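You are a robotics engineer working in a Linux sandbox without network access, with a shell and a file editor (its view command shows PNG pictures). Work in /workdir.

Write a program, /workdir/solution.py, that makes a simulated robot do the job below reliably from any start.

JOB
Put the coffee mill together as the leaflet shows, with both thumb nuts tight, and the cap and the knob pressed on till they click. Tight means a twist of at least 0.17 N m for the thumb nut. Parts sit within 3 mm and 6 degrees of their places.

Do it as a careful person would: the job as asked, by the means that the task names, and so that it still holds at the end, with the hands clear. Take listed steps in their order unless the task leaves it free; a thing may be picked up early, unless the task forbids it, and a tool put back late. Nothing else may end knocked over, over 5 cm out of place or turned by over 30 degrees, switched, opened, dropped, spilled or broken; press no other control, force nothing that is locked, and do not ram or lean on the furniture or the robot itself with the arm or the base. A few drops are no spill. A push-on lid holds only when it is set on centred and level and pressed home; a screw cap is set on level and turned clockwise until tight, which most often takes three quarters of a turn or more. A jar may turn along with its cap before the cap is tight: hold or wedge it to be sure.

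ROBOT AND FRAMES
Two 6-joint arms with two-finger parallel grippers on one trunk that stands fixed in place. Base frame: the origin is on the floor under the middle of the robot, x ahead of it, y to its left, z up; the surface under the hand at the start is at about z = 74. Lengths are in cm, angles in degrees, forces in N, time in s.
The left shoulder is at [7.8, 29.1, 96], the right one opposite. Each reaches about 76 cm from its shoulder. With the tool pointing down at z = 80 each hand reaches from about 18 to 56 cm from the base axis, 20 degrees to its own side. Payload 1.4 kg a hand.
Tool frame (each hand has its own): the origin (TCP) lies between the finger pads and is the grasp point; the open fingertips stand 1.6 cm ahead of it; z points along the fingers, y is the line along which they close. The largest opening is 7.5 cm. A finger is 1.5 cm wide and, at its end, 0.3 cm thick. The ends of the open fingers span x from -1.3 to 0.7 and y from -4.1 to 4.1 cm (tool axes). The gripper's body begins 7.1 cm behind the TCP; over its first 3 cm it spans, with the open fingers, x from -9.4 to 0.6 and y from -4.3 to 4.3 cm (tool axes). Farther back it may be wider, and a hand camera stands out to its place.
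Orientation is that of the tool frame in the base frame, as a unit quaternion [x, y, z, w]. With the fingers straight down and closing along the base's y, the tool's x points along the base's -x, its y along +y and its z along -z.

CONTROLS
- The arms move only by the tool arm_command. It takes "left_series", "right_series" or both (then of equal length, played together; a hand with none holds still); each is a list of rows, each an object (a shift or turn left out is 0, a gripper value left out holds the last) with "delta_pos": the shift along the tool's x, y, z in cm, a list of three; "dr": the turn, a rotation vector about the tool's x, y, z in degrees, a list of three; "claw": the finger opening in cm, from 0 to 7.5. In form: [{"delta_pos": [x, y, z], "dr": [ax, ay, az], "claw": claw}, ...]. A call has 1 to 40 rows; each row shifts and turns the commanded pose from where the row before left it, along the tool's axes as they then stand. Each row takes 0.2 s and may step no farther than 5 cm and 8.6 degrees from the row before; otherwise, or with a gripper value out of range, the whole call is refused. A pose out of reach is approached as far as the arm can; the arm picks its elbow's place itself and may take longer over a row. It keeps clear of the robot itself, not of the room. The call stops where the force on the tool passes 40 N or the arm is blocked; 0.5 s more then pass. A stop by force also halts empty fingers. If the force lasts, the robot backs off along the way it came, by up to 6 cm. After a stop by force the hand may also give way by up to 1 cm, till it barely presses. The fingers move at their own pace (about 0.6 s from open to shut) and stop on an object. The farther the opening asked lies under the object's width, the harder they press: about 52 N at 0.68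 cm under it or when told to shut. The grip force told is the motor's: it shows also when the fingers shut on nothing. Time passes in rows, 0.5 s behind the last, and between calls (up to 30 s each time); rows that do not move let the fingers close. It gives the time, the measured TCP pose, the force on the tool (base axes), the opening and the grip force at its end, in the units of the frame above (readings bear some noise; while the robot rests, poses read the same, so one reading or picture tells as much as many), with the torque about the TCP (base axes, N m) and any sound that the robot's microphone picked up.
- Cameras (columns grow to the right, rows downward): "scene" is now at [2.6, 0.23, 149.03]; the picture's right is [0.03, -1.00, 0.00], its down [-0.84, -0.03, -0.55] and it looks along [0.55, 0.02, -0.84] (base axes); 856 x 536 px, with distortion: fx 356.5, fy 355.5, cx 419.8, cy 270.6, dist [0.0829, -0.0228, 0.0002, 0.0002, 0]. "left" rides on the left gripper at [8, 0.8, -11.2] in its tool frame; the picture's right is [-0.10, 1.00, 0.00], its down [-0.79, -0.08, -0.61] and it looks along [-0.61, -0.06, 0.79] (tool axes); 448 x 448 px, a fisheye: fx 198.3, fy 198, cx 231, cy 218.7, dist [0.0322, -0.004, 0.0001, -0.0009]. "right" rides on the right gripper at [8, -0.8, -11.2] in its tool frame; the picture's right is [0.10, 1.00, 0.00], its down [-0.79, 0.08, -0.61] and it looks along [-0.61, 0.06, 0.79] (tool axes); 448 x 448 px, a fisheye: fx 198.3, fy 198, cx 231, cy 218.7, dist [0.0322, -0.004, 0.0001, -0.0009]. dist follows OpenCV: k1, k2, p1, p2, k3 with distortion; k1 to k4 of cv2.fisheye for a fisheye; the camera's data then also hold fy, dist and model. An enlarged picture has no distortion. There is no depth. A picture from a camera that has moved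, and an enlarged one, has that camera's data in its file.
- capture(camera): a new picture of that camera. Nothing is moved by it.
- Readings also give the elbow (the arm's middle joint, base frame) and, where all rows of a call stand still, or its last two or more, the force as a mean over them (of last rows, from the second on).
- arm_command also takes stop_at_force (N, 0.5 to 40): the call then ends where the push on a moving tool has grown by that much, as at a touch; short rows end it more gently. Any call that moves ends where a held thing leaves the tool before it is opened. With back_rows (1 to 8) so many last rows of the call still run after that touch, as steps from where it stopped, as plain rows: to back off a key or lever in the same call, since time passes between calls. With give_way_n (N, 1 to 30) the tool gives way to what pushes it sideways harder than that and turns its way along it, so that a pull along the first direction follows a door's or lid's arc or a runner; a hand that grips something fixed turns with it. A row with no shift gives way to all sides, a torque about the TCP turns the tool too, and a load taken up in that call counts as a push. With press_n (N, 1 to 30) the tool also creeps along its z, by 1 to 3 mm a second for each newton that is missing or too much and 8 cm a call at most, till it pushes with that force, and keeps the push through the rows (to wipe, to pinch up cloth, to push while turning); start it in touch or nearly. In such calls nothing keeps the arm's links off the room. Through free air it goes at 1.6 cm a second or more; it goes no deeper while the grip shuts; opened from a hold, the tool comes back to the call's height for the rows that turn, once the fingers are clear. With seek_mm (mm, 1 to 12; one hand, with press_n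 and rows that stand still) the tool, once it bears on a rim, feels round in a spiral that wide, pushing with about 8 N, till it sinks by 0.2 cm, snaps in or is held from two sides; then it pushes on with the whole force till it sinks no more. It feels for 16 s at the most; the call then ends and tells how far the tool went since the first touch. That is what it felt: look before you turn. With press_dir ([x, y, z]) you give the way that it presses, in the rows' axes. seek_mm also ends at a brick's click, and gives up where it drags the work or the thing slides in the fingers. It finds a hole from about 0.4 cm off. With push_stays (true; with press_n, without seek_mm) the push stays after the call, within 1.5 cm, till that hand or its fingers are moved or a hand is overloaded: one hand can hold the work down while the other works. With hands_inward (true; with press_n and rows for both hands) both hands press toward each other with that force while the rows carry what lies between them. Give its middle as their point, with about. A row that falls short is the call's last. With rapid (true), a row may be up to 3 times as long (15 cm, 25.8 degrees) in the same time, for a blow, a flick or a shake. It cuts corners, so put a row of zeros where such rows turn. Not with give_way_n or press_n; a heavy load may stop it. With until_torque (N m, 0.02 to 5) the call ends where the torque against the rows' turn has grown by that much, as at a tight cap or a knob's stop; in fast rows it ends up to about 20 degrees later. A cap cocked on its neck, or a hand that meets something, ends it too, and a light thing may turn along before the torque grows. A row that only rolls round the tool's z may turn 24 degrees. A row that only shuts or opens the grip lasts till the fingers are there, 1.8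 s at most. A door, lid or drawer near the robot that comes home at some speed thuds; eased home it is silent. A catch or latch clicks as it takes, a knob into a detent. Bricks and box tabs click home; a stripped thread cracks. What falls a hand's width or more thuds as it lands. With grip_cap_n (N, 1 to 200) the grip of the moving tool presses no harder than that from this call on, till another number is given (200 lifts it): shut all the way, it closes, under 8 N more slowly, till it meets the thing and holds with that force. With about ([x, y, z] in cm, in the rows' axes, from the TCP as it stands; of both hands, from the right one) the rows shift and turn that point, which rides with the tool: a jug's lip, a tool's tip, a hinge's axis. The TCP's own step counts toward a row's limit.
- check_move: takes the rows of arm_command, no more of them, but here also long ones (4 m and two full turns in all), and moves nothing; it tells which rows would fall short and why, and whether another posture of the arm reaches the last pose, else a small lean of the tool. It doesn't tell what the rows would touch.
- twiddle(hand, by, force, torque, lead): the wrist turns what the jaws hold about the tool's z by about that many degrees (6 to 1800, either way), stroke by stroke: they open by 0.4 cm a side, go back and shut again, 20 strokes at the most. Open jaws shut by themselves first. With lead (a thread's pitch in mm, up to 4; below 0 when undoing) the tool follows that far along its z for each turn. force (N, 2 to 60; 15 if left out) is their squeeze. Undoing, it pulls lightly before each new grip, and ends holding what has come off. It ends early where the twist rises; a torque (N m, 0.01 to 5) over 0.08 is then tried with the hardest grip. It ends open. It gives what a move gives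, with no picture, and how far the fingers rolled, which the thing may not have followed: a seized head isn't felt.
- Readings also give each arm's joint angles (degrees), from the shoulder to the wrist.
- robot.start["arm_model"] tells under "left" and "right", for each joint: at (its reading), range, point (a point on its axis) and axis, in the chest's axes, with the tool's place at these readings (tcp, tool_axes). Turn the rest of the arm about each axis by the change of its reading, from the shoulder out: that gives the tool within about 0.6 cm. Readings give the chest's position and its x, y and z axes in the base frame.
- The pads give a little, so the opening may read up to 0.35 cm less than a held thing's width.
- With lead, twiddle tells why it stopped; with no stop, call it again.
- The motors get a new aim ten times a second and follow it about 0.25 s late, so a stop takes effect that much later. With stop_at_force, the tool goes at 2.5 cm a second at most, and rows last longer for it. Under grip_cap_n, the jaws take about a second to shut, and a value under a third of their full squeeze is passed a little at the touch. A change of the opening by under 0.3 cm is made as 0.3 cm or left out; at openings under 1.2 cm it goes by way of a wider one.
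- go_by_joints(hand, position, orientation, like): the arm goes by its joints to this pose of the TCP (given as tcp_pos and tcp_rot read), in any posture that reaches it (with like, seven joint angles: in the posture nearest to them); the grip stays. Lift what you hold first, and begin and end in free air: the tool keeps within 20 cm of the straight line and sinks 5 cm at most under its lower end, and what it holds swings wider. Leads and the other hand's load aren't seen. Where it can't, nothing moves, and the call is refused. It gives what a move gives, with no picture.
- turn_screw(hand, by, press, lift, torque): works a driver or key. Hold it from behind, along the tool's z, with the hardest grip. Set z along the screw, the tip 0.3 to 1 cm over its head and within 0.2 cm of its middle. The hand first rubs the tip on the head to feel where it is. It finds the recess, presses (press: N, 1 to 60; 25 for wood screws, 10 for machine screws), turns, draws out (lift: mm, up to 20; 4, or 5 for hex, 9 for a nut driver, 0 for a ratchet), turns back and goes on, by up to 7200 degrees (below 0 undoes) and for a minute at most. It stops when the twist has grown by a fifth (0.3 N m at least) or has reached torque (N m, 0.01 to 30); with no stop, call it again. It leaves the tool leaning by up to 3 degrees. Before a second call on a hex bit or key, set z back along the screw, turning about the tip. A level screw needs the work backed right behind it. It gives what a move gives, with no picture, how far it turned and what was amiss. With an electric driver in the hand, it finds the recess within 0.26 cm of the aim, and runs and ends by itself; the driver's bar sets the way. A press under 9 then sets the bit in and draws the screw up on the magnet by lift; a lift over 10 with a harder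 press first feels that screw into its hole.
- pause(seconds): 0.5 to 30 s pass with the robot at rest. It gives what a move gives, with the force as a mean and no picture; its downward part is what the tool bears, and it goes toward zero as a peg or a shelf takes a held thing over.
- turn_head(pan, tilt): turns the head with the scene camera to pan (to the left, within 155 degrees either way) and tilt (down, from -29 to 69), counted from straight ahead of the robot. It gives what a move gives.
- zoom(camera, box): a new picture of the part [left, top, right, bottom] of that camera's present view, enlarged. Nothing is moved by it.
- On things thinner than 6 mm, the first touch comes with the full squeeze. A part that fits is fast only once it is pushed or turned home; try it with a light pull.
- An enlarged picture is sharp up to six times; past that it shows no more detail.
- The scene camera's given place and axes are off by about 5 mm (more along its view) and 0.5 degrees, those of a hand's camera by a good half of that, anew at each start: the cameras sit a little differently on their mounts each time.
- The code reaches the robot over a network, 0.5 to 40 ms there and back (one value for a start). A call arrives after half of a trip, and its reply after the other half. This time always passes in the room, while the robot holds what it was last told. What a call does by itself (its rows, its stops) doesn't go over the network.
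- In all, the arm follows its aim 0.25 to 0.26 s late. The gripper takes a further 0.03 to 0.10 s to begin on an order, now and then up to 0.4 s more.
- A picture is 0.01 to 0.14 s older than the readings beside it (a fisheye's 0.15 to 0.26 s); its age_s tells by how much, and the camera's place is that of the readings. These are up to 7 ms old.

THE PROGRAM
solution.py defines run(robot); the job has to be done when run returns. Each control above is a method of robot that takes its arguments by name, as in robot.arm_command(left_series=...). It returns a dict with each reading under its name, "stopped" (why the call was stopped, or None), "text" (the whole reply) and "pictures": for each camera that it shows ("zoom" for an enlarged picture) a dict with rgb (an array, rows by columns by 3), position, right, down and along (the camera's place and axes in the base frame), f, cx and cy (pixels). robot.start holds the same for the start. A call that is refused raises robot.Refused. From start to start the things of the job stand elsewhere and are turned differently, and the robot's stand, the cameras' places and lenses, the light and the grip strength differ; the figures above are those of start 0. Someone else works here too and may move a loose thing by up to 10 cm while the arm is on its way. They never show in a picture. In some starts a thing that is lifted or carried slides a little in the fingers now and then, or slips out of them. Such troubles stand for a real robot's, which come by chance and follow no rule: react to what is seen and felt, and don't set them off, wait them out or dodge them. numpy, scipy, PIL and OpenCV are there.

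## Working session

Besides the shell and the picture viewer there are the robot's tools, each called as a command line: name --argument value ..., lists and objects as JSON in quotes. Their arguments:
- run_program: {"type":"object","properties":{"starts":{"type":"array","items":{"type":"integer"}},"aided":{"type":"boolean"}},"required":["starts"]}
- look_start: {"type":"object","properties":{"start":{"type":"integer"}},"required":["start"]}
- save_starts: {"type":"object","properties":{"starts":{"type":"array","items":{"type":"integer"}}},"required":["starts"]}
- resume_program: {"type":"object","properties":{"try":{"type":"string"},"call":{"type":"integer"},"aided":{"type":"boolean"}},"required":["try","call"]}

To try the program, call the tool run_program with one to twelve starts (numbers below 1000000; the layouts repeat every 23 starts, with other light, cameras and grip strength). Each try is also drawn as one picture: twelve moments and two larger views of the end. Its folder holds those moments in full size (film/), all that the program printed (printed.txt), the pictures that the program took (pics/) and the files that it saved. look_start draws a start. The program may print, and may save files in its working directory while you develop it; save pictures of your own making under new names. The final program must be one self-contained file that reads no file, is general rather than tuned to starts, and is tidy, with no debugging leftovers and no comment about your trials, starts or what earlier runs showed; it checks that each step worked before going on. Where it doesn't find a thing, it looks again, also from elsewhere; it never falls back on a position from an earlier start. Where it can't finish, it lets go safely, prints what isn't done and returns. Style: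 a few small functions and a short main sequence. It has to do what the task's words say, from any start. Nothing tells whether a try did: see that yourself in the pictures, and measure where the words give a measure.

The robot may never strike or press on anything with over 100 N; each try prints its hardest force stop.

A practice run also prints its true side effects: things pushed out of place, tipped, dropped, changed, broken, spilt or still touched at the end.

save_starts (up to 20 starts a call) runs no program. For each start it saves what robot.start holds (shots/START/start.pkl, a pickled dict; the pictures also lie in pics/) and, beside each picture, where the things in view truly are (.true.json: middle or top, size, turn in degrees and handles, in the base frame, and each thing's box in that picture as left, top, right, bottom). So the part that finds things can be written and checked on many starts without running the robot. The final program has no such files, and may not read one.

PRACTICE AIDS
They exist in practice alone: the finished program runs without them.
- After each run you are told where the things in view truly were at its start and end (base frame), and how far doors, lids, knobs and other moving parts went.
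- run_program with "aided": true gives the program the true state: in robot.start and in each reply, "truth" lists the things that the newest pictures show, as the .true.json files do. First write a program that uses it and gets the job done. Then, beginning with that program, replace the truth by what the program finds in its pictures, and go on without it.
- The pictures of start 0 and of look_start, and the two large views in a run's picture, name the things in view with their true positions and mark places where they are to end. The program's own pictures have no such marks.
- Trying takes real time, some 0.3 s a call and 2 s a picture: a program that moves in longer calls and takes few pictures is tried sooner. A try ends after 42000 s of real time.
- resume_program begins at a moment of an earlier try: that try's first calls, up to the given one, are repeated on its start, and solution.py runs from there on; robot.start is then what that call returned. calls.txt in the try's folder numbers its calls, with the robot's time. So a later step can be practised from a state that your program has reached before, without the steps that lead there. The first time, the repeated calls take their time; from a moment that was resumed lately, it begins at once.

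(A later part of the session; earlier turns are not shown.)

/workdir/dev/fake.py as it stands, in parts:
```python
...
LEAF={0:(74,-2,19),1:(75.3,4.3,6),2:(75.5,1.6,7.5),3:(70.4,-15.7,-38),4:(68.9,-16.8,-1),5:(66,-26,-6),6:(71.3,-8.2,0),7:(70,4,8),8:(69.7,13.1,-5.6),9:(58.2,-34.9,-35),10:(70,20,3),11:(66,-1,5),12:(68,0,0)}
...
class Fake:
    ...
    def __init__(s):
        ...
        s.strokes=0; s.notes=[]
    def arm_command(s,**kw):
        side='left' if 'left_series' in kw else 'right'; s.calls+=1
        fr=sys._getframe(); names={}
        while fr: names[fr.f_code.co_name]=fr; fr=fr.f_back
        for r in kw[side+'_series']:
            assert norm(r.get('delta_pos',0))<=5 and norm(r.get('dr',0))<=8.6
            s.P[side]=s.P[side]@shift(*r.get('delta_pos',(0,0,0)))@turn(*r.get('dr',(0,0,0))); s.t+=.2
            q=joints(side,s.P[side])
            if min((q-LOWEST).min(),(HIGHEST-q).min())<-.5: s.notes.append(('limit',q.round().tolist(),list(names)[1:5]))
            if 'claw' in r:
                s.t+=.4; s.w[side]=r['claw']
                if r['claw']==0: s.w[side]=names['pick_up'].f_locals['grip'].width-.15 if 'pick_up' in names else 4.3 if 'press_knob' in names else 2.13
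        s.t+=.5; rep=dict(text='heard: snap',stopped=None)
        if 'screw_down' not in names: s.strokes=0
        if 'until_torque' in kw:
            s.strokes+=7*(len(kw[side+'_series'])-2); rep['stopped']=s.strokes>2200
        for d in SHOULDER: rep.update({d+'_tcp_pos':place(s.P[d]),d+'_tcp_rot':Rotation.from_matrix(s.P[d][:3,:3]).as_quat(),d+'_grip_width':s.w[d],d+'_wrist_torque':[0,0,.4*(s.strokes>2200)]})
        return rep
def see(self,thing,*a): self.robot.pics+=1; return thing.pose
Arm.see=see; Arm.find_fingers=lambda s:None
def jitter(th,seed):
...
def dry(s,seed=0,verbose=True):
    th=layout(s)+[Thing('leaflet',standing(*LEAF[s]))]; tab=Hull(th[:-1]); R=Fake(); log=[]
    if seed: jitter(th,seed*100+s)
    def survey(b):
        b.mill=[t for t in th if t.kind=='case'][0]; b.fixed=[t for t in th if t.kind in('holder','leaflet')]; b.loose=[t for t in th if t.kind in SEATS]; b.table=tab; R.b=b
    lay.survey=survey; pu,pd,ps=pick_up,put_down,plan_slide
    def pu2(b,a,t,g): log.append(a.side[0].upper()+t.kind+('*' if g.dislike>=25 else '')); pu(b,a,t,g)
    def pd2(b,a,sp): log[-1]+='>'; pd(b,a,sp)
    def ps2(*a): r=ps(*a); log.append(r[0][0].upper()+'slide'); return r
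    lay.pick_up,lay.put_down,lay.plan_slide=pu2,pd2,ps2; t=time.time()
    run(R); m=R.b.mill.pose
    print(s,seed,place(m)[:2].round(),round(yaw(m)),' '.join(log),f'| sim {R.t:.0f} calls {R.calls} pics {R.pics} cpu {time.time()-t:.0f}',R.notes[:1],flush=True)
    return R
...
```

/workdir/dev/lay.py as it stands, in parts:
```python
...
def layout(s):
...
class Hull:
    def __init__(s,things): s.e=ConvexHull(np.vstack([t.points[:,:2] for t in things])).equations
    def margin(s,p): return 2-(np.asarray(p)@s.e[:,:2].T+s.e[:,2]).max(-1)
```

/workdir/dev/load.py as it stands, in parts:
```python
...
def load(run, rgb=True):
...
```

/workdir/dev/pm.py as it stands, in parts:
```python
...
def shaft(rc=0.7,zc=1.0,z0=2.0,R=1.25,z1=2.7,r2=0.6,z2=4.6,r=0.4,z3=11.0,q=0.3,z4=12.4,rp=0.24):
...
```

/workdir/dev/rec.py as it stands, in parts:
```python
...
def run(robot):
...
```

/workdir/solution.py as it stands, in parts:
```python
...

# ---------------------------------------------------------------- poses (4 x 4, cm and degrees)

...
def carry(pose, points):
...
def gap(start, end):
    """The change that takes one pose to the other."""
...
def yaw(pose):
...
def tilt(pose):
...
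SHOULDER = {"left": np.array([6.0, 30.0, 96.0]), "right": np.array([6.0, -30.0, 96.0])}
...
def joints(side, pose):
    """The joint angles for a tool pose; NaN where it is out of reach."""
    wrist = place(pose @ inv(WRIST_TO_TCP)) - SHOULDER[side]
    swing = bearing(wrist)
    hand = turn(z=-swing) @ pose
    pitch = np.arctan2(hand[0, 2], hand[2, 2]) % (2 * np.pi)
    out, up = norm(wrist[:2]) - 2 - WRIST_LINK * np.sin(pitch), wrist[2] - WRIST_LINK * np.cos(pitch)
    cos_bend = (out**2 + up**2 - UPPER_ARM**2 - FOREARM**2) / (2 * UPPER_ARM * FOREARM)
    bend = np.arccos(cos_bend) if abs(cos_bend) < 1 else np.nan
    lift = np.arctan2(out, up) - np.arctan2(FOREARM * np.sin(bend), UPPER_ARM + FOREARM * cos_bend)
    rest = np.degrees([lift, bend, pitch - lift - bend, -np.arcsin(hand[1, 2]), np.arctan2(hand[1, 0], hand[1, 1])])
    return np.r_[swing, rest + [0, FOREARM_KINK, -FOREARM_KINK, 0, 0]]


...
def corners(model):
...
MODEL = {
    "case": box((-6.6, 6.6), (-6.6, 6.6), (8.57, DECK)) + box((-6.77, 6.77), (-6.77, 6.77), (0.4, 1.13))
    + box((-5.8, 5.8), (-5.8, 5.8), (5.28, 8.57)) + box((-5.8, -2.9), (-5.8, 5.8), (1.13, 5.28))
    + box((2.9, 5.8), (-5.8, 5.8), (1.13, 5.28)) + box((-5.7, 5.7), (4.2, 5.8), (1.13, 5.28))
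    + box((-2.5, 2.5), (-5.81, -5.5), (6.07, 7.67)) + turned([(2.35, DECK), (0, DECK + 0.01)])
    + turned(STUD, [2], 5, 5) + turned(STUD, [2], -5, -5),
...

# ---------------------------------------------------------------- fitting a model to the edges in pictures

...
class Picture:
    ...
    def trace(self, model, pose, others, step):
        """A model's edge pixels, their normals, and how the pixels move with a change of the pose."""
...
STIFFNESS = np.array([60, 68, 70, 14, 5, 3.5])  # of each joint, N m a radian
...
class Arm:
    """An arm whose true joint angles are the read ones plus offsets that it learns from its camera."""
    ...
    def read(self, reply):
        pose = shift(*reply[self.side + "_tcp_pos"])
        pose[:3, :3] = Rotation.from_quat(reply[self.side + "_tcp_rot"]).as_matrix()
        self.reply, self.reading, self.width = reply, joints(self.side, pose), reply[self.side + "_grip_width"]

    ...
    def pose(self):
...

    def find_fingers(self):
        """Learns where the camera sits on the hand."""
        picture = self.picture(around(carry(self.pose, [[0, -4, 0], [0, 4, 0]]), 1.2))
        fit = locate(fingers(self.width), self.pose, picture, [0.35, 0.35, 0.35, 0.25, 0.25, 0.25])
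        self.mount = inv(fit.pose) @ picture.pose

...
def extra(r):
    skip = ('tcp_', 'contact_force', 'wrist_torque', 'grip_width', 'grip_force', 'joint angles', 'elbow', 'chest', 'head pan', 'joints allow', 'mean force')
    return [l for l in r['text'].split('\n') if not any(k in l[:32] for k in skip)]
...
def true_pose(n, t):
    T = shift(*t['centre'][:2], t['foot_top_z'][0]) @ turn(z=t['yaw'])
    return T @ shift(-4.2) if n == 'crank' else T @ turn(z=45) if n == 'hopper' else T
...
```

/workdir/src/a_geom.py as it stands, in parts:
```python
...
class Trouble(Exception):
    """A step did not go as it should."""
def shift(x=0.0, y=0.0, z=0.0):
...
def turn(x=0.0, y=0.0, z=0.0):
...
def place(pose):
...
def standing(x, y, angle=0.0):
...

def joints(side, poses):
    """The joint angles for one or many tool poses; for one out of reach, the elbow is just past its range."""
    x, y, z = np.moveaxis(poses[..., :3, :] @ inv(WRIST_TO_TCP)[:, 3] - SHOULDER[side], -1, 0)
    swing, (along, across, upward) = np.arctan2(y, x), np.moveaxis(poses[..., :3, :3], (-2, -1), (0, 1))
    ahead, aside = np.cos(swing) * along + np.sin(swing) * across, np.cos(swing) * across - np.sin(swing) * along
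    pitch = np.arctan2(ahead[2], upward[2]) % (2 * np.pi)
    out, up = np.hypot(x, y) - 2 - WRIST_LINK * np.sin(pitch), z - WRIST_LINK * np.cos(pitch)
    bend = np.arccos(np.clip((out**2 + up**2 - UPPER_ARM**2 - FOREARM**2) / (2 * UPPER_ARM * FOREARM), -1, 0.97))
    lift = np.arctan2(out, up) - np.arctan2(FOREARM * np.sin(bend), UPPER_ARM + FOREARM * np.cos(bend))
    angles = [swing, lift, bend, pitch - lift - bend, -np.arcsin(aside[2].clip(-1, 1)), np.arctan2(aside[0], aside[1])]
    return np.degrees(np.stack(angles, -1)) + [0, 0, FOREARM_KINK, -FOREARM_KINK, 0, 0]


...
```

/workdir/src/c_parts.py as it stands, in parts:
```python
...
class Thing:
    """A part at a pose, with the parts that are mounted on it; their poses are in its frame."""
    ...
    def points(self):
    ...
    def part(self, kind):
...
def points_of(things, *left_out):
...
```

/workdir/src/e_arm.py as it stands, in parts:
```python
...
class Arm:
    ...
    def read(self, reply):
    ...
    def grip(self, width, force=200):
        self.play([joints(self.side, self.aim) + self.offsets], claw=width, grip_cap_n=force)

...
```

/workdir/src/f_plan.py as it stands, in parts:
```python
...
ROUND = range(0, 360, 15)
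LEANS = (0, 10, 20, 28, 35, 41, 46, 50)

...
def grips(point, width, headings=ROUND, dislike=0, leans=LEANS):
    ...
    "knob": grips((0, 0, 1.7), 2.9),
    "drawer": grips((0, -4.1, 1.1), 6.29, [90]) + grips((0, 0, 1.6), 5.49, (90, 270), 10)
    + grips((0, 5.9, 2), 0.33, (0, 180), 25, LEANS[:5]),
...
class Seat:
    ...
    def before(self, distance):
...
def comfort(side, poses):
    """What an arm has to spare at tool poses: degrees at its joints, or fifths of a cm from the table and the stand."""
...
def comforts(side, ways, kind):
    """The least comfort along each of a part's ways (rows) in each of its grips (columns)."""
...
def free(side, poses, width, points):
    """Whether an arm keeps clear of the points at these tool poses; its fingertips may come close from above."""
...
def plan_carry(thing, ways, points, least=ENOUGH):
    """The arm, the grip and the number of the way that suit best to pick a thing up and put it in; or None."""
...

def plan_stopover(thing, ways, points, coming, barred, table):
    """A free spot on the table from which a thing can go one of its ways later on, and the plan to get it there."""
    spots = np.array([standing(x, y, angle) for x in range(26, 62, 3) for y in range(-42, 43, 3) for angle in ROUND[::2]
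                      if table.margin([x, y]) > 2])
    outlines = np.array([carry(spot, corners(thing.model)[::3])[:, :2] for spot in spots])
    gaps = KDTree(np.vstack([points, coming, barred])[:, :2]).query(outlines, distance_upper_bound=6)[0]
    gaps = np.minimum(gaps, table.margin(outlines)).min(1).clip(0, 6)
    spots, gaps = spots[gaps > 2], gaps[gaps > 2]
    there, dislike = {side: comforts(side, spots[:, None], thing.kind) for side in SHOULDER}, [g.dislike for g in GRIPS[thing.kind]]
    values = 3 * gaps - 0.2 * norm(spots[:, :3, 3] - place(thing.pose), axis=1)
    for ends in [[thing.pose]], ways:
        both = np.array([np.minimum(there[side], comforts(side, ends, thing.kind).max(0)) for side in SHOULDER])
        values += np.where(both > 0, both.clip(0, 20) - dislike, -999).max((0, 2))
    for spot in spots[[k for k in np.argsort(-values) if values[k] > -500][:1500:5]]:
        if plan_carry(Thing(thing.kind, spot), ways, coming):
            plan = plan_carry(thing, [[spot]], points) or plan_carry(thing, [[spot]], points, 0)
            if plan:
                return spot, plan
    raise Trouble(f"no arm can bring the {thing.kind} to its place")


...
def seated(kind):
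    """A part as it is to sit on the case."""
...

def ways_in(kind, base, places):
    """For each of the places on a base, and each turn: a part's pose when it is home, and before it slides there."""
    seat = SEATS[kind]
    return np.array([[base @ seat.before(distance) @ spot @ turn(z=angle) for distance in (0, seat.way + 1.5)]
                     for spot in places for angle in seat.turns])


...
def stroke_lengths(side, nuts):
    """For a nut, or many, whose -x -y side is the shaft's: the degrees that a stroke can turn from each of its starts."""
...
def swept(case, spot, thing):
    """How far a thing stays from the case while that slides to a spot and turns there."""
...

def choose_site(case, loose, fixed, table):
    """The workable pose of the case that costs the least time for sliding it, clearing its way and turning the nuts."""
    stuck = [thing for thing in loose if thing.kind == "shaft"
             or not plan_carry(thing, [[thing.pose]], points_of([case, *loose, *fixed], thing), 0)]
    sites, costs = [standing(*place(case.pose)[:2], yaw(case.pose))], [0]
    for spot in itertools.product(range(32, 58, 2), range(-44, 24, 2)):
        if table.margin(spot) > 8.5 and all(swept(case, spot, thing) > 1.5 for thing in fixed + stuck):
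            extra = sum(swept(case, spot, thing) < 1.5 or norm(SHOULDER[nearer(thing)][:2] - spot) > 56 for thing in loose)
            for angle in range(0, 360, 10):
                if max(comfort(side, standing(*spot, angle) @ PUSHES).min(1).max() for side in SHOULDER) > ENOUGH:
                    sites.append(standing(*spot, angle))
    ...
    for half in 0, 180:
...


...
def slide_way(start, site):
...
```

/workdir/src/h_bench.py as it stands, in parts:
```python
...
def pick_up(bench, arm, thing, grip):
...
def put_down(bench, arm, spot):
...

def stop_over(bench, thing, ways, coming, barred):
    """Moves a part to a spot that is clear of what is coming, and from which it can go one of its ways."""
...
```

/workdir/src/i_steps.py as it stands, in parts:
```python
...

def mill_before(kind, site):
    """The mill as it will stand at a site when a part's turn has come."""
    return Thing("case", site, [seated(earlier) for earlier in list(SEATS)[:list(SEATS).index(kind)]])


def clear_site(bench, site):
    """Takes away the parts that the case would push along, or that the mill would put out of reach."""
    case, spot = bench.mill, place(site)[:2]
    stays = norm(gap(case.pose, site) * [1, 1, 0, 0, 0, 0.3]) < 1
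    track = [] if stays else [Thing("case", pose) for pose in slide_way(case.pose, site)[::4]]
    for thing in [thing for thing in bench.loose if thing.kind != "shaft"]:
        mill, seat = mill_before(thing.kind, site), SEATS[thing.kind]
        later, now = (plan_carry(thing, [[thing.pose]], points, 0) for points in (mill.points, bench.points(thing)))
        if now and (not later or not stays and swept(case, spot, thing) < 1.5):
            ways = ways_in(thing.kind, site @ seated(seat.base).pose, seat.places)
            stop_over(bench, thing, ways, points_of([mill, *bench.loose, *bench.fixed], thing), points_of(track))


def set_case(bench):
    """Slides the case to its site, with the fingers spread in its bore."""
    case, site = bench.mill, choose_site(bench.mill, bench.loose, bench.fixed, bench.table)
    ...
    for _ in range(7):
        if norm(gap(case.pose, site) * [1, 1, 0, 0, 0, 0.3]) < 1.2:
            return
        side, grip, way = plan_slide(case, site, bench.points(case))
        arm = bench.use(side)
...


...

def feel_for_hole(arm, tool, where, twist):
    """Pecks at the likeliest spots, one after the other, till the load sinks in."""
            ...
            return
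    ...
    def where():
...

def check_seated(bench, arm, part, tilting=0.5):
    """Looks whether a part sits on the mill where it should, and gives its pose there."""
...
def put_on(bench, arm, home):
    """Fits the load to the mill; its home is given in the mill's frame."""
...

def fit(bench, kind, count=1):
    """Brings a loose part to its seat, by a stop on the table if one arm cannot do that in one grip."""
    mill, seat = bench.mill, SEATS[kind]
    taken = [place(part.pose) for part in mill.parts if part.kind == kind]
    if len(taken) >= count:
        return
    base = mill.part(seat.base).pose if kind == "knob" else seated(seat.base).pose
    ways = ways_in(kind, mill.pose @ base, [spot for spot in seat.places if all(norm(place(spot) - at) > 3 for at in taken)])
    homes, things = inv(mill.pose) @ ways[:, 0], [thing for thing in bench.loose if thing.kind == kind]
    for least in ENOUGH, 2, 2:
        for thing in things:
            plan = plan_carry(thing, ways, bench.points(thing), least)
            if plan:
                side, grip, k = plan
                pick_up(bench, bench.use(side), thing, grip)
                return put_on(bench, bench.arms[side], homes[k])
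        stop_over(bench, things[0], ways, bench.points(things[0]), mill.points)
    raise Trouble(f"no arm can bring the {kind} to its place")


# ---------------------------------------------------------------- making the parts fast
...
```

```bash
cd /workdir/dev && python - <<'E'
s=open('fake.py').read()
s=s.replace("    def arm_command(s,**kw):","    def go_by_joints(s,**kw): raise s.Refused\n    def arm_command(s,**kw):")
s=s.replace("Arm.see=see;","lay.STIFFNESS=STIFFNESS*1e3; Arm.see=see;")
s=s.replace("tab=Hull(th[:-1]); R","tab=Hull(th[:-1],s not in (3,9)); R")
s=s.replace("    run(R); m","    lay.print=lambda *a: log.append('!!'+' '.join(map(str,a))[:70])\n    run(R); m").replace("    print(s,seed,","    lay.pick_up,lay.put_down,lay.plan_slide=pu,pd,ps\n    print(s,seed,")
open('fake.py','w').write(s)
s=open('lay.py').read()
s=s.replace("def __init__(s,things): s.e=ConvexHull(np.vstack([t.points[:,:2] for t in things])).equations","def __init__(s,things,wide=False): s.e=ConvexHull(np.vstack([t.points[:,:2] for t in things]+[[(33,-45),(33,35),(60,-45),(60,35)]]*wide)).equations")
open('lay.py','w').write(s)
E
cat > dry.sh <<'E'
#!/bin/bash
# dry.sh 'layouts' 'seeds'
cd /workdir/dev; export OMP_NUM_THREADS=1
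(timeout 570 python fake.py "list($1)[::2]" "$2" > o1.txt 2>&1 &  timeout 570 python fake.py "list($1)[1::2]" "$2" > o2.txt 2>&1; wait); cat o1.txt o2.txt | cut -c1-300
E
chmod +x dry.sh; ./dry.sh 'range(13)' '[0]'
```

```text
0 0 [56.  3.] -83 !!Trouble: no arm can bring the drawer to its place !!Not done: setting the case within reach, the shaft, the ring burr, the | sim 65 calls 12 pics 6 cpu 7 []
2 0 [48. -0.] -150 Lslide Rshaft Rring Lhopper Lnut Lnut Llid Rspacer Rcrank* Rcap Rknob Ldrawer> !!Trouble: no arm can bring the drawer to its place !!Not done: the drawer, shutting it | sim 1128 calls 361 pics 99 cpu 51 []
4 0 [ 44. -10.] -140 Rslide Rshaft Rring Lhopper Lnut Lnut Llid Rspacer Rcrank Rcap Rknob Ldrawer | sim 1156 calls 366 pics 107 cpu 46 []
6 0 [40. -8.] 10 Rnut> Rslide Rshaft Rring Lhopper Rnut Rnut Rlid Rspacer Rcrank Rcap Rknob Ldrawer> !!Trouble: no arm can bring the drawer to its place !!Not done: the drawer, shutting it | sim 1166 calls 380 pics 103 cpu 54 []
8 0 [50. -2.] -130 Rslide Rshaft Rring Lhopper Lnut Rnut Llid Rspacer Rcrank Rcap Rknob Ldrawer | sim 1142 calls 370 pics 105 cpu 44 []
Traceback (most recent call last):
  File "/workdir/dev/fake.py", line 60, in <module>
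    for s in eval(sys.argv[1]): dry(s,seed)
                                ~~~^^^^^^^^
  File "/workdir/dev/fake.py", line 54, in dry
    run(R); m=R.b.mill.pose
    ~~~^^^
  File "/workdir/src/j_main.py", line 30, in run
    if not attempt(bench, *step):
           ~~~~~~~^^^^^^^^^^^^^^
  File "/workdir/src/j_main.py", line 20, in attempt
    step(bench, *details)
    ~~~~^^^^^^^^^^^^^^^^^
  File "/workdir/src/i_steps.py", line 149, in fit
    stop_over(bench, things[0], ways, bench.points(things[0]), mill.points)
    ~~~~~~~~~^^^^^^^^^^^^^^^^^^^^^^^^^^^^^^^^^^^^^^^^^^^^^^^^^^^^^^^^^^^^^^
  File "/workdir/src/h_bench.py", line 118, in stop_over
    pick_up(bench, arm, thing, grip)
    ~~~~~~~^^^^^^^^^^^^^^^^^^^^^^^^^
  File "/workdir/dev/fake.py", line 49, in pu2
    def pu2(b,a,t,g): log.append(a.side[0].upper()+t.kind+('*' if g.dislike>=25 else '')); pu(b,a,t,g)
                                                                                           ~~^^^^^^^^^
  File "/workdir/src/h_bench.py", line 96, in pick_up
    bench.loose.remove(thing)
    ~~~~~~~~~~~~~~~~~~^^^^^^^
ValueError: list.remove(x): x not in list
1 0 [44.  2.] -130 Rring> Lspacer> Lnut> Lslide Rshaft Rring Lhopper Lnut Lnut Llid Lspacer Rcrank Lcap Rknob !!Trouble: no arm can bring the drawer to its place !!Not done: the drawer, shutting it | sim 1213 calls 379 pics 107 cpu 80 []
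3 0 [46.  2.] -130 Lslide Rshaft Lring !!Trouble: no arm can bring the hopper to its place !!Not done: the hopper, the first nut, tightening it, the second nut, ti | sim 214 calls 53 pics 23 cpu 10 []
5 0 [ 42. -28.] -10 Rslide Rshaft Rring Rhopper Rnut Rnut Rlid Rspacer Rcrank Rcap Rknob !!Trouble: no arm can bring the drawer to its place !!Not done: the drawer, shutting it | sim 1021 calls 342 pics 93 cpu 57 []
7 0 [40.  6.] -10 Lslide Rshaft Rring Lhopper Rnut Lnut Llid Lspacer Rcrank Rcap Lknob Rdrawer> !!Trouble: no arm can bring the drawer to its place !!Not done: the drawer, shutting it | sim 1139 calls 359 pics 98 cpu 69 []
Traceback (most recent call last):
  File "/workdir/dev/fake.py", line 60, in <module>
    for s in eval(sys.argv[1]): dry(s,seed)
                                ~~~^^^^^^^^
  File "/workdir/dev/fake.py", line 54, in dry
    run(R); m=R.b.mill.pose
    ~~~^^^
  File "/workdir/src/j_main.py", line 30, in run
    if not attempt(bench, *step):
           ~~~~~~~^^^^^^^^^^^^^^
  File "/workdir/src/j_main.py", line 20, in attempt
    step(bench, *details)
    ~~~~^^^^^^^^^^^^^^^^^
  File "/workdir/src/i_steps.py", line 147, in fit
    pick_up(bench, bench.use(side), thing, grip)
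    ~~~~~~~^^^^^^^^^^^^^^^^^^^^^^^^^^^^^^^^^^^^^
  File "/workdir/dev/fake.py", line 49, in pu2
    def pu2(b,a,t,g): log.append(a.side[0].upper()+t.kind+('*' if g.dislike>=25 else '')); pu(b,a,t,g)
                                                                                           ~~^^^^^^^^^
  File "/workdir/src/h_bench.py", line 96, in pick_up
    bench.loose.remove(thing)
    ~~~~~~~~~~~~~~~~~~^^^^^^^
ValueError: list.remove(x): x not in list
```

```bash
cd /workdir/dev && cat > t13.py <<'E'
from fake import *
for s,site in ((5,standing(42,-28,-10)),(1,standing(44,2,-130)),(2,standing(48,0,-150))):
    th=layout(s); d=[t for t in th if t.kind=='drawer'][0]; mill=mill_before('drawer',site); ways=ways_in('drawer',site,SEATS['drawer'].places)
    print(s,place(d.pose),yaw(d.pose))
    for side in SHOULDER:
        print(' put',side,comforts(side,ways,'drawer')[0].round()[:16],[int(free(side,ways[0]@g.pose,g.width+.8,mill.points)) for g in GRIPS['drawer'][:16]])
        print(' pick',side,comforts(side,[[d.pose]],'drawer')[0].round().astype(int))
for k in (3,4,5,6):
  g=GRIPS['drawer'][k]; print('lean',LEANS[k])
  for r in (30,35,40,45,50,55,60,65):
    print(r,''.join('#' if comfort('right',standing(6+r,-30,a-90)@shift(y=4.1)@g.pose)>6 else '.' for a in range(-120,121,10)))
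E
OMP_NUM_THREADS=1 python t13.py
```

```text
5 [ 26.4 -23.7  74. ] -48.00000000000001
 put left [-27. -28. -31. -33. -36. -38. -40. -42. -25. -27. -29. -32. -34. -37. -39. -41.] [0, 1, 1, 1, 1, 1, 1, 1, 0, 0, 0, 0, 0, 0, 0, 0]
 pick left [  0  -6 -17 -24 -26 -29 -36 -37   0  -1  -6  -9 -17 -20 -21 -22   0   0   0   0   0   0   0   2   0   0   9  12   9 -45 -46 -48 -49 -51]
 put right [ 19.  14.   9.   4.  -1.  -6. -10. -14.  26.  21.  15.  10.   5.   1.  -4.  -7.] [0, 0, 0, 0, 1, 1, 1, 1, 0, 0, 0, 0, 0, 0, 0, 0]
 pick right [  4  -6 -17 -24 -26 -29 -36 -37   6  -1  -6  -9 -17 -20 -21 -22 -31 -36 -40 -44 -46 -48 -50 -51  31  23  16  12   9  17  11   3  -3  -9]
1 [37.8 18.6 74. ] -158.0
 put left [25. 18.  8.  4.  0. -2. -3. -3. 23. 31. 24. 19. 16. 14. 13. 11.] [0, 0, 0, 0, 1, 1, 1, 1, 0, 0, 0, 0, 0, 0, 0, 0]
 pick left [ 44  44  40  34  25  17  11   6  40  44  44  36  28  20  13   8  -8 -13 -18 -22 -27 -30 -33 -36  -8 -13 -18 -22 -26  33  38  42  38  30]
 put right [16. 14.  8.  4. -0. -2. -5. -8. 15. 15. 13. 11.  8.  4. -2. -5.] [0, 0, 0, 0, 1, 1, 1, 1, 0, 0, 0, 0, 0, 0, 0, 0]
 pick right [ -7 -10 -13 -17 -20 -24 -27 -29  -3  -6 -10 -14 -17 -21 -24 -27   0   0   0   0   5  11  13   8 -30 -32 -35 -37 -40   0   0  10  19  25]
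2 [37.7 15.8 74. ] -2.0
 put left [21. 29. 36. 40. 32. 24. 18. 13. 10. 21. 29. 35. 35. 27. 20. 15.] [0, 0, 0, 0, 1, 1, 1, 1, 0, 0, 0, 0, 0, 0, 0, 0]
 pick left [  6   1  -4  -9 -14 -18 -22 -25  13   7   2  -4  -9 -13 -17 -21  40  43  44  36  28  20  13   8  39  45  35  29  24 -48 -49 -51 -52 -53]
 put right [ -0.  -0.  -0.  -3.  -7. -11. -14. -17.  -0.  -0.  -0.  -0.  -4.  -8. -11. -14.] [0, 0, 0, 0, 0, 0, 0, 0, 0, 0, 0, 0, 0, 0, 0, 0]
 pick right [  0   5  18  24  25  17  11   6   0   0   6  16  23  20  13   8 -27 -29 -32 -35 -37 -40 -42 -43   0   0   0   0   0   0  -1  -5  -9 -12]
lean 28
30 ..#####################..
35 ..#####################..
40 ..#####################..
45 ..#####################..
50 ..#####################..
55 ......#############......
60 ............#............
65 .........................
lean 35
30 ...###################...
35 ...###################...
40 ...###################...
45 ..#####################..
50 ...###################...
55 .....###############.....
60 ........#########........
65 .........................
lean 41
30 ...###################...
35 ...###################...
40 ...###################...
45 ...###################...
50 ...###################...
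55 .....###############.....
60 .......###########.......
65 ...........###...........
lean 46
30 ....########.########....
35 ...###################...
40 ...###################...
45 ...###################...
50 ....#################....
55 .....###############.....
60 .......###########.......
65 .........#######.........
```

```bash
cd /workdir && cat > dev/ed.py <<'E'
def sub(f,a,b):
    import glob
    f=glob.glob(f'/workdir/src/{f}*.py')[0] if '/' not in f else f
    s=open(f).read(); assert s.count(a)==1,(f,a,s.count(a)); open(f,'w').write(s.replace(a,b))
def redef(f,start,end,new):
    import glob
    f=glob.glob(f'/workdir/src/{f}*.py')[0] if '/' not in f else f
    s=open(f).read(); a=s.index(start); b=s.index(end,a+1) if end else len(s); open(f,'w').write(s[:a]+new+s[b:])
E
cd dev; python - <<'E'
from ed import *
sub('f','''grips((0, -4.1, 1.1), 6.29, [90]) + grips((0, 0, 1.6), 5.49, (90, 270), 10)''','''grips((0, -4.1, 1.1), 6.29, [90], -3, LEANS[4:]) + grips((0, 0, 1.6), 5.49, (90, 270), 10)''')
sub('i','''    homes, things = inv(mill.pose) @ ways[:, 0], [thing for thing in bench.loose if thing.kind == kind]
    for least in ENOUGH, 2, 2:
''','''    homes = inv(mill.pose) @ ways[:, 0]
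    for least in ENOUGH, 2, 2:
        things = [thing for thing in bench.loose if thing.kind == kind]
''')
E
./dry.sh 'range(13)' '[0]'
```

```text
0 0 [44. -0.] -140 Ldrawer> Lslide Rshaft Rring Lhopper Lnut !!Trouble: no arm can bring the nut to its place !!Not done: the second nut, tightening it, the lid, the spacer, the cran | sim 586 calls 178 pics 46 cpu 228 []
2 0 [48. -0.] -150 Lslide Rshaft Rring Lhopper Lnut Lnut Llid Rspacer Rcrank* Rcap Rknob Ldrawer*> Ldrawer | sim 1190 calls 380 pics 111 cpu 44 []
4 0 [ 44. -10.] -140 Rslide Rshaft Rring Lhopper Lnut Lnut Llid Rspacer Rcrank Rcap Rknob Ldrawer | sim 1156 calls 366 pics 107 cpu 52 []
6 0 [40. -8.] 10 Rnut> Rslide Rshaft Rring Lhopper Rnut Rnut Rlid Rspacer Rcrank Rcap Rknob Ldrawer> Rdrawer | sim 1243 calls 403 pics 115 cpu 53 []
8 0 [50. -2.] -130 Rslide Rshaft Rring Lhopper Lnut Rnut Llid Rspacer Rcrank Rcap Rknob Ldrawer | sim 1142 calls 370 pics 105 cpu 47 []
10 0 [ 46. -22.] -150 Rslide Rshaft Rring Lhopper> Rhopper Lnut Lnut> Rnut Llid> Rlid Rspacer Rcrank Rcap Rknob Ldrawer> Ldrawer | sim 1328 calls 427 pics 123 cpu 51 []
12 0 [40. 14.] 0 Ldrawer> Lnut> Lslide Lshaft Rring Lhopper Lnut Lnut Llid Lspacer Rcrank> Lcrank Rcap Rknob Rdrawer | sim 1290 calls 403 pics 120 cpu 55 []
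1 0 [50.  2.] -140 Rring> Lspacer> Rnut> Lslide Rshaft Rring Lhopper Lnut Rnut Llid Lspacer Rcrank Lcap Rknob Ldrawer | sim 1285 calls 404 pics 117 cpu 49 []
3 0 [46.  8.] -150 Lring> Rnut> Lslide Rshaft Lring !!Trouble: no arm can bring the hopper to its place !!Not done: the hopper, the first nut, tightening it, the second nut, ti | sim 305 calls 79 pics 31 cpu 19 []
5 0 [ 36. -16.] -10 Rdrawer*> Rnut> Rslide Rshaft Rring Rhopper Rnut Rnut Rlid Rspacer Rcrank Rcap Rknob Rdrawer | sim 1183 calls 383 pics 113 cpu 50 []
7 0 [40.  6.] -10 Lslide Rshaft Rring Lhopper Rnut Lnut Llid Lspacer Rcrank Rcap Lknob Rdrawer> Rdrawer | sim 1203 calls 380 pics 110 cpu 47 []
9 0 [ 52. -21.] -135 Rshaft Rring Rhopper Lnut Lnut> Rnut Rlid Rspacer Rcrank Lcap> Rcap Rknob Ldrawer | sim 1288 calls 433 pics 112 cpu 49 []
11 0 [ 40. -14.] -30 Lcrank> Rslide Rshaft Rring Rhopper Lnut Lnut Llid Rspacer Rcrank Lcap Rknob Ldrawer> Rdrawer | sim 1296 calls 401 pics 118 cpu 61 []
```

```bash
cd /workdir/dev && cat > t13.py <<'E'
from fake import *
site=standing(44,0,-140); mill=mill_before('nut',site)
for h,pl in zip((0,180),SEATS['nut'].places):
    ways=ways_in('nut',site,[pl])[:1]
    for side in SHOULDER:
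        c=comforts(side,ways,'nut')[0]; L=stroke_lengths(side,site@turn(z=h)@shift(5,5,10.7))
        print(h,side,L.max(1),[(n//8*15,LEANS[n%8],int(c[n])) for n in np.where(c>2)[0] if free(side,ways[0]@GRIPS['nut'][n].pose,3.15,mill.points)][:14])
print('\n'.join(''.join('#' if x else '.' for x in r) for r in STROKE_FREE))
th=layout(0)+[Thing('leaflet',standing(*LEAF[0]))]
for t in th:
    if t.kind=='nut': print(place(t.pose),plan_carry(t,[[t.pose]],points_of(th,t),0) is not None)
E
OMP_NUM_THREADS=1 python t13.py
```

```text
0 left [ 20 -10  20 -10  30] [(np.int64(30), 28, 4), (np.int64(30), 35, 9), (np.int64(45), 20, 2), (np.int64(45), 28, 12), (np.int64(45), 35, 17), (np.int64(60), 20, 7), (np.int64(60), 28, 16), (np.int64(60), 35, 22), (np.int64(75), 20, 9), (np.int64(75), 28, 19), (np.int64(120), 20, 8), (np.int64(135), 20, 5), (np.int64(135), 28, 15), (np.int64(135), 35, 21)]
0 right [ 50  20 130  40 130] [(np.int64(60), 0, 11), (np.int64(60), 10, 7), (np.int64(60), 20, 2), (np.int64(75), 0, 19), (np.int64(75), 10, 17), (np.int64(75), 20, 13), (np.int64(75), 28, 9), (np.int64(90), 0, 17), (np.int64(90), 10, 19), (np.int64(105), 0, 15), (np.int64(105), 10, 21), (np.int64(120), 0, 13), (np.int64(120), 10, 21), (np.int64(120), 20, 26)]
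180 left [ 50  30 120  40 120] [(np.int64(0), 20, 4), (np.int64(15), 20, 12), (np.int64(15), 28, 9), (np.int64(15), 35, 5), (np.int64(30), 10, 18), (np.int64(30), 20, 20), (np.int64(30), 28, 21), (np.int64(30), 35, 21), (np.int64(30), 41, 21), (np.int64(30), 46, 20), (np.int64(30), 50, 19), (np.int64(45), 10, 19), (np.int64(45), 20, 23), (np.int64(45), 28, 25)]
180 right [ 10 -10  10 -10  20] [(np.int64(120), 35, 7), (np.int64(120), 41, 10), (np.int64(120), 46, 13), (np.int64(120), 50, 15), (np.int64(135), 28, 9), (np.int64(135), 35, 16), (np.int64(135), 41, 20), (np.int64(135), 46, 23), (np.int64(135), 50, 25), (np.int64(150), 20, 2), (np.int64(195), 20, 6), (np.int64(210), 20, 4), (np.int64(210), 28, 16), (np.int64(210), 35, 22)]
.....##....######....##......######.
.............##.............########
.....##################........##...
#.........................##########
....####################............
[62.9 32.6 74. ] True
[38.9 24.4 74. ] True
```

```bash
cd /workdir/dev; python - <<'E'
from ed import *
sub('f','LEANS = (0, 10, 20, 28, 35, 41, 46, 50)','LEANS = (0, 10, 20, 28, 35, 41, 46, 50, 56)')
sub('a','def joints(side, poses):','def joints(side, poses, straightest=0.97):')
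sub('a','-1, 0.97))','-1, straightest))')
sub('e','joints(self.side, pose), reply[','joints(self.side, pose, 1), reply[')
sub('e','joints(self.side, self.aim) + self.offsets','joints(self.side, self.aim, 1) + self.offsets')
redef('f','def plan_stopover','# ----------------','''def pickable(thing, others):
    return plan_carry(thing, [[thing.pose]], points_of(others, thing), 1) is not None


def plan_stopover(thing, ways, others, mill, barred, table):
    """A spot, in no other part's way, from which a part can go one of its ways onto a mill; and the plan to get it there."""
    spots = np.array([standing(x, y, angle) for x in range(26, 62, 3) for y in range(-42, 43, 3) for angle in ROUND[::2]
                      if table.margin([x, y]) > 2])
    outlines = np.array([carry(spot, corners(thing.model)[::3])[:, :2] for spot in spots])
    gaps = KDTree(points_of([*others, mill, *barred])[:, :2]).query(outlines, distance_upper_bound=6)[0]
    gaps = np.minimum(gaps, table.margin(outlines)).min(1).clip(0, 6)
    spots, gaps = spots[gaps > 2], gaps[gaps > 2]
    there, dislike = {side: comforts(side, spots[:, None], thing.kind) for side in SHOULDER}, [g.dislike for g in GRIPS[thing.kind]]
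    values = 3 * gaps - 0.2 * norm(spots[:, :3, 3] - place(thing.pose), axis=1)
    for ends in [[thing.pose]], ways:
        both = np.array([np.minimum(there[side], comforts(side, ends, thing.kind).max(0)) for side in SHOULDER])
        values += np.where(both > 0, both.clip(0, 20) - dislike, -999).max((0, 2))
    later = [mill] + [other for other in others if other.kind != "case"]
    waiting = [other for other in later if other.kind in SEATS and pickable(other, later)]
    for spot in spots[[k for k in np.argsort(-values) if values[k] > -500][:700:7]]:
        moved = Thing(thing.kind, spot)
        if plan_carry(moved, ways, points_of(later)) and all(pickable(other, [moved, *later]) for other in waiting):
            plan = plan_carry(thing, [[spot]], points_of(others)) or plan_carry(thing, [[spot]], points_of(others), 1)
            if plan:
                return spot, plan
    raise Trouble(f"no arm can bring the {thing.kind} to its place")


''')
sub('f','''thing.kind == "shaft"
             or not plan_carry(thing, [[thing.pose]], points_of([case, *loose, *fixed], thing), 0)]''','''thing.kind == "shaft" or not pickable(thing, [case, *loose, *fixed])]''')
redef('h','def stop_over',None,'''def stop_over(bench, thing, site, barred=()):
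    """Moves a part to a spot from which it can go onto a mill at the site; first, if need be, a part in its way."""
    others, seat = [other for other in bench.things if other is not thing], SEATS[thing.kind]
    if not pickable(thing, others):
        for other in bench.loose:
            if pickable(other, bench.things) and pickable(thing, [rest for rest in others if rest is not other]):
                return stop_over(bench, other, site, barred)
        raise Trouble(f"no arm can pick up the {thing.kind}")
    ways = ways_in(thing.kind, site @ seated(seat.base).pose, open_places(bench.mill, thing.kind))
    spot, (side, grip, _) = plan_stopover(thing, ways, others, mill_before(thing.kind, site), barred, bench.table)
    pick_up(bench, bench.use(side), thing, grip)
    put_down(bench, bench.arms[side], spot)


''')
redef('i','def mill_before','def set_case','''def clear_site(bench, site):
    """Takes away the parts that the case would push along, or that the mill would put out of reach."""
    case, moves = bench.mill, not at_site(bench.mill, site)
    track = [Thing("case", pose) for pose in slide_way(case.pose, site)[::4]]
    for thing in [thing for thing in bench.loose if thing.kind != "shaft"]:
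        in_way = moves and swept(case, place(site)[:2], thing) < 1.5
        if (in_way or not pickable(thing, [mill_before(thing.kind, site)])) and pickable(thing, bench.things):
            stop_over(bench, thing, site, track)


def at_site(case, site):
    return norm(gap(case.pose, site) * [1, 1, 0, 0, 0, 0.3]) < 1.2


''')
sub('i','''        if norm(gap(case.pose, site) * [1, 1, 0, 0, 0, 0.3]) < 1.2:
            return
''','''        if at_site(case, site):
            return
''')
sub('f','def ways_in(','''def mill_before(kind, site):
    """The mill as it will stand at a site when a part's turn has come."""
    return Thing("case", site, [seated(earlier) for earlier in list(SEATS)[:list(SEATS).index(kind)]])


def open_places(mill, kind):
    """The places for a kind of part that are still empty."""
    taken = [place(part.pose) for part in mill.parts if part.kind == kind]
    return sorted(SEATS[kind].places, key=lambda spot: sum(norm(place(spot) - at) for at in taken))[len(taken):]


def ways_in(''')
redef('i','def fit(','# ----------','''def fit(bench, kind, count=1):
    """Brings a loose part to its seat, by a stop on the table if one arm cannot do that in one grip."""
    mill = bench.mill
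    if sum(part.kind == kind for part in mill.parts) >= count:
        return
    base = mill.part("crank") if kind == "knob" else seated(SEATS[kind].base)
    ways = ways_in(kind, base.pose, open_places(mill, kind))
    for least in ENOUGH, 2, 2, 2:
        things = [thing for thing in bench.loose if thing.kind == kind]
        for thing in things:
            plan = plan_carry(thing, mill.pose @ ways, bench.points(thing), least)
            if plan:
                side, grip, k = plan
                pick_up(bench, bench.use(side), thing, grip)
                return put_on(bench, bench.arms[side], ways[k, 0])
        stop_over(bench, things[0], mill.pose)
    raise Trouble(f"no arm can bring the {kind} to its place")


''')
E
cat > debug.py <<'E'
# ---- dev only: logging wrappers
import pickle, time, traceback, base64, sys, zlib
np.set_printoptions(suppress=True, precision=2, linewidth=250, floatmode='fixed')
LOG = []
def say(*a):
    LOG.append(f'[{REC.ncalls()} {REC.t:.0f}s] ' + ' '.join(str(x) for x in a))
class Rec:
    def __init__(s, robot):
        s.robot, s.start, s.Refused, s.log, s.npic, s.truth, s.t, s.base = robot, robot.start, robot.Refused, [], 0, {}, 0, 0
        s.keep('start', {}, robot.start)
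    def keep(s, name, kw, r):
        e = {k: v for k, v in r.items() if k != 'pictures'}; s.t = r.get('t', s.t)
        e['pictures'] = {c: {k: v for k, v in p.items() if k != 'rgb'} for c, p in r['pictures'].items()}
        if name != 'start':
            for p in e['pictures'].values():
                p['index'] = s.npic; s.npic += 1
        if r['pictures']: s.last = r.get('truth', [])
        s.log.append((name, kw, e))
        skip = ('t: ', 'tcp_', 'contact_force', 'wrist_torque', 'grip_width', 'grip_force', 'joint angles', 'elbow', 'chest', 'head pan', 'joints allow', 'mean force')
        if name in ('arm_command', 'go_by_joints'):
            for l in r['text'].split('\n'):
                if l and not any(k in l[:26] for k in skip): say('  >>', l[:170])
    def __getattr__(s, name):
        def call(**kw):
            r = getattr(s.robot, name)(**kw); s.keep(name, kw, r); return r
        return call
    def note(s, what, **kw): s.log.append(('note', dict(what=what, **kw), {'pictures': {}}))
    def ncalls(s): return s.base + sum(1 for e in s.log if e[0] not in ('note', 'start'))
def true_things():
    out = []
    for t in REC.last:
        n = t['name'].split()[-1].replace('burr', 'ring')
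        if n not in MODEL or n == 'leaflet': continue
        T = shift(*t['centre'][:2], t['foot_top_z'][0]) @ turn(z=t['yaw'])
        th = Thing(n, T @ shift(-4.2) if n == 'crank' else T @ turn(z=45) if n == 'hopper' else T); th.tilt = t.get('tilt'); out.append(th)
    return out
def plain(t): return (t.kind, t.pose.copy(), [plain(p) for p in t.parts])
def unplain(t): return Thing(t[0], t[1], [unplain(p) for p in t[2]])
def wrap_fn(name, before=None, after=None, owner=None):
    f = getattr(owner, name) if owner else globals()[name]
    def g(*a, **k):
        if before: before(*a, **k)
        r = f(*a, **k)
        if after: after(r, *a, **k)
        return r
    setattr(owner, name, g) if owner else globals().__setitem__(name, g)
LAST = {}
wrap_fn('refine', after=lambda r, model, pose, pictures, spread, others=(), *a, **k: LAST.update(fit=r, pic=pictures[0], others=others, model=model))
def show():
    pic, fit = LAST['pic'], LAST['fit']; im = (255 * (pic.rgb / 255.)**0.7).astype(np.uint8).copy()
    for u in pic.trace(LAST['model'], fit.pose, LAST['others'], 6)[0]: cv2.circle(im, tuple(np.round(u * 16).astype(int)), 9, (0, 255, 0), -1, cv2.LINE_AA, 4)
    cv2.imwrite(f'v{REC.ncalls():04d}.jpg', im[::-1, ::-1, ::-1], [cv2.IMWRITE_JPEG_QUALITY, 90])
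_see = Arm.see
def see(arm, thing, spread, *a, **k):
    try: return _see(arm, thing, spread, *a, **k)
    finally:
        fit = LAST['fit']; show(); who = sys._getframe(1).f_code.co_name
        REC.note('see', side=arm.side, who=who, thing=plain(thing), fit=fit.pose, share=fit.share, cam=LAST['pic'].pose, tool=arm.pose, width=arm.width, load=arm.load and plain(arm.load), things=[plain(t) for t in BENCH.things], spread=np.array(spread), offsets=arm.offsets.copy())
        say(f'  {who} {arm.side[0]} {thing.kind} {fit.share:.2f}', gap(thing.pose, fit.pose), 'off', arm.offsets if who == 'watch' else '')
Arm.see = see
wrap_fn('find_fingers', after=lambda r, a: (show(), say('fingers', a.side, round(LAST['fit'].share, 2), place(a.mount))), owner=Arm)
wrap_fn('ease', after=lambda r, a, goal: say('    ease', sys._getframe(2).f_code.co_name, gap(goal, a.pose)), owner=Arm)
wrap_fn('grip', after=lambda r, a, *w: say('    grip', w, a.width), owner=Arm)
wrap_fn('pick_up', before=lambda b, a, t, g: say('pick', a.side, t.kind, place(t.pose), 'lean', round(180 - tilt(t.pose @ g.pose)), 'w', g.width, 'q', joints(a.side, t.pose @ g.pose).round()))
wrap_fn('put_down', before=lambda b, a, s: say('put down', place(s), round(yaw(s))))
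wrap_fn('choose_site', after=lambda r, *a: say('site', place(r), round(yaw(r))))
wrap_fn('feel_for_hole', before=lambda a, tool, where, *x: say('  FEEL at', where()), after=lambda r, a, tool, where, *x: say('  found at', where()))
wrap_fn('wrench', after=lambda r, a, *x: say('  wrench', np.array(r), a.width))
def tell_truth(*a):
    th = true_things(); case = [t for t in th if t.kind == 'case']
    if case: say('  TRUE case', gap(BENCH.mill.pose, case[0].pose)[[0, 1, 2, 5]], *[f'{t.kind}{place(inv(case[0].pose) @ t.pose).round(1).tolist()}y{yaw(inv(case[0].pose) @ t.pose):.0f}t{t.tilt}' for t in th if t.kind != 'case' and (t.tilt or norm(gap(t.pose, case[0].pose)[:2]) < 9.5)])
wrap_fn('check_seated', after=tell_truth)
def state(bench):
    return dict(call=REC.ncalls(), bench={k: v for k, v in vars(bench).items() if k not in ('robot', 'arms', 'mill', 'loose', 'fixed', 'table')}, mill=plain(bench.mill), loose=[plain(t) for t in bench.loose], fixed=[plain(t) for t in bench.fixed], table=vars(bench.table),
                arms={s: {k: v for k, v in vars(a).items() if k not in ('robot', 'reply', 'load')} for s, a in bench.arms.items()},
                lens={c: {k: (v if k != 'rgb' else v.shape) for k, v in p.items()} for c, p in REC.start['pictures'].items()})
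_attempt, _run, _print, COUNT = attempt, run, print, [0]
def print(*a): say('PRINT', *a); _print(f'[{REC.ncalls()} step {COUNT[0] - 1}]', *a)
def attempt(bench, *step):
    global BENCH
    BENCH = bench; k = COUNT[0]; COUNT[0] += 1
    if RESUME and k < RESUME[0] or k > STOP: return True
    if RESUME and k == RESUME[0]:
        st = RESUME[1]; vars(bench).update(st['bench']); bench.mill, bench.loose, bench.fixed = unplain(st['mill']), [*map(unplain, st['loose'])], [*map(unplain, st['fixed'])]
        bench.table = Table.__new__(Table); vars(bench.table).update(st['table'])
        for s, a in bench.arms.items(): vars(a).update(st['arms'][s])
    say('STEP', k, STEPS[k][0])
    if bench.mill: STATES[k] = state(bench)
    return _attempt(bench, *step)
STATES = {}
def run(robot):
    global REC
    REC = Rec(robot); t0 = time.time()
    if RESUME:
        REC.base = RESUME[1]['call']; REC.start['pictures'] = {c: dict(p, rgb=np.zeros(p['rgb'], np.uint8)) for c, p in RESUME[1]['lens'].items()}
    try: _run(REC)
    except Exception: print(traceback.format_exc()[-900:])
    finally:
        pickle.dump(REC.log, open('log.pkl', 'wb')); pickle.dump(STATES, open('states.pkl', 'wb')); open('log.txt', 'w').write('\n'.join(LOG) + '\n')
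        _print('real', round(time.time() - t0), 'cpu', round(time.process_time()), 'pics', REC.npic, 'feels', sum('FEEL' in l for l in LOG))
E
cat > stub.py <<'E'
# ---- dev only: survey from the truth
LEAF={(56,3):(74,-2,19),(62,0):(75.3,4.3,6),(55,1):(75.5,1.6,7.5),(42,5):(70.4,-15.7,-38),(54,-11):(68.9,-16.8,-1),(42,-28):(66,-26,-6),(58,-2):(71.3,-8.2,0),(51,12):(70,4,8),(55,-4):(69.7,13.1,-5.6),(52,-21):(58.2,-34.9,-35),(57,-24):(70,20,3),(44,-28):(66,-1,5),(56,16):(68,0,0)}
class Table:
    def __init__(s,things,wide=False): s.e=ConvexHull(np.vstack([t.points[:,:2] for t in things]+[[(33,-45),(33,35),(60,-45),(60,35)]]*wide)).equations
    def margin(s,p): return 2-(np.asarray(p)@s.e[:,:2].T+s.e[:,2]).max(-1)
def survey(b):
    b.robot.capture(camera='scene'); th = true_things(); rg = np.random.default_rng(1)
    case = [t for t in th if t.kind == 'case'][0]; key = min(LEAF, key=lambda k: norm(place(case.pose)[:2] - k))
    if not b.mill:
        b.mill = case; shaft = [t for t in th if t.kind == 'shaft'][0]
        b.fixed = [Thing('holder', shift(z=-1) @ shaft.pose), Thing('leaflet', standing(*LEAF[key]))]; b.table = Table(th, abs(LEAF[key][2]) < 30)
    b.mill.pose = case.pose
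    b.loose = [t for t in th if t.kind in SEATS and norm(gap(t.pose, case.pose)[:2]) > 9]
E
cat > mk.py <<'E'
"""mk.py [final] [stub] [stop=K] [resume=RUN:K] [extra=file]: builds solution.py"""
import sys, glob, pickle, base64, zlib
o = dict((a.split('=') + [1])[:2] for a in sys.argv[1:])
s = ''.join(open(f).read() for f in sorted(glob.glob('/workdir/src/[a-z]_*.py')))
if 'final' not in o:
    if 'stub' in o: s += '\n' + open('/workdir/dev/stub.py').read()
    s += '\n' + open('/workdir/dev/debug.py').read() + f"\nSTOP = {o.get('stop', 99)}\nRESUME = None\n"
    if 'resume' in o:
        run, k = o['resume'].split(':'); st = pickle.load(open(glob.glob(f'/workdir/runs/{run}*')[0] + '/states.pkl', 'rb'))[int(k)]
        s += f"RESUME = {k}, pickle.loads(zlib.decompress(base64.b64decode({base64.b64encode(zlib.compress(pickle.dumps(st)))!r})))\n"; print('resume at call', st['call'])
    if 'extra' in o: s += open(o['extra']).read()
open('/workdir/solution.py', 'w').write(s); compile(s, 'solution', 'exec')
E
python mk.py stub; ./dry.sh '[0,3]' '[0]'
```

```text
0 0 [44. -0.] -140 Ldrawer> Lslide Rshaft Rring Lhopper Lnut Lnut Llid Rspacer Rcrank* Rcap Rknob Ldrawer | sim 1201 calls 377 pics 111 cpu 52 []
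3 0 [46.  8.] -150 Lring> Rnut> Lslide Rshaft Lring Lhopper* Lnut Rnut !!Trouble: no arm can pick up the lid !!Not done: the lid, the spacer, the crank, the cap, pressing it on, the | sim 914 calls 293 pics 62 cpu 34 []
```

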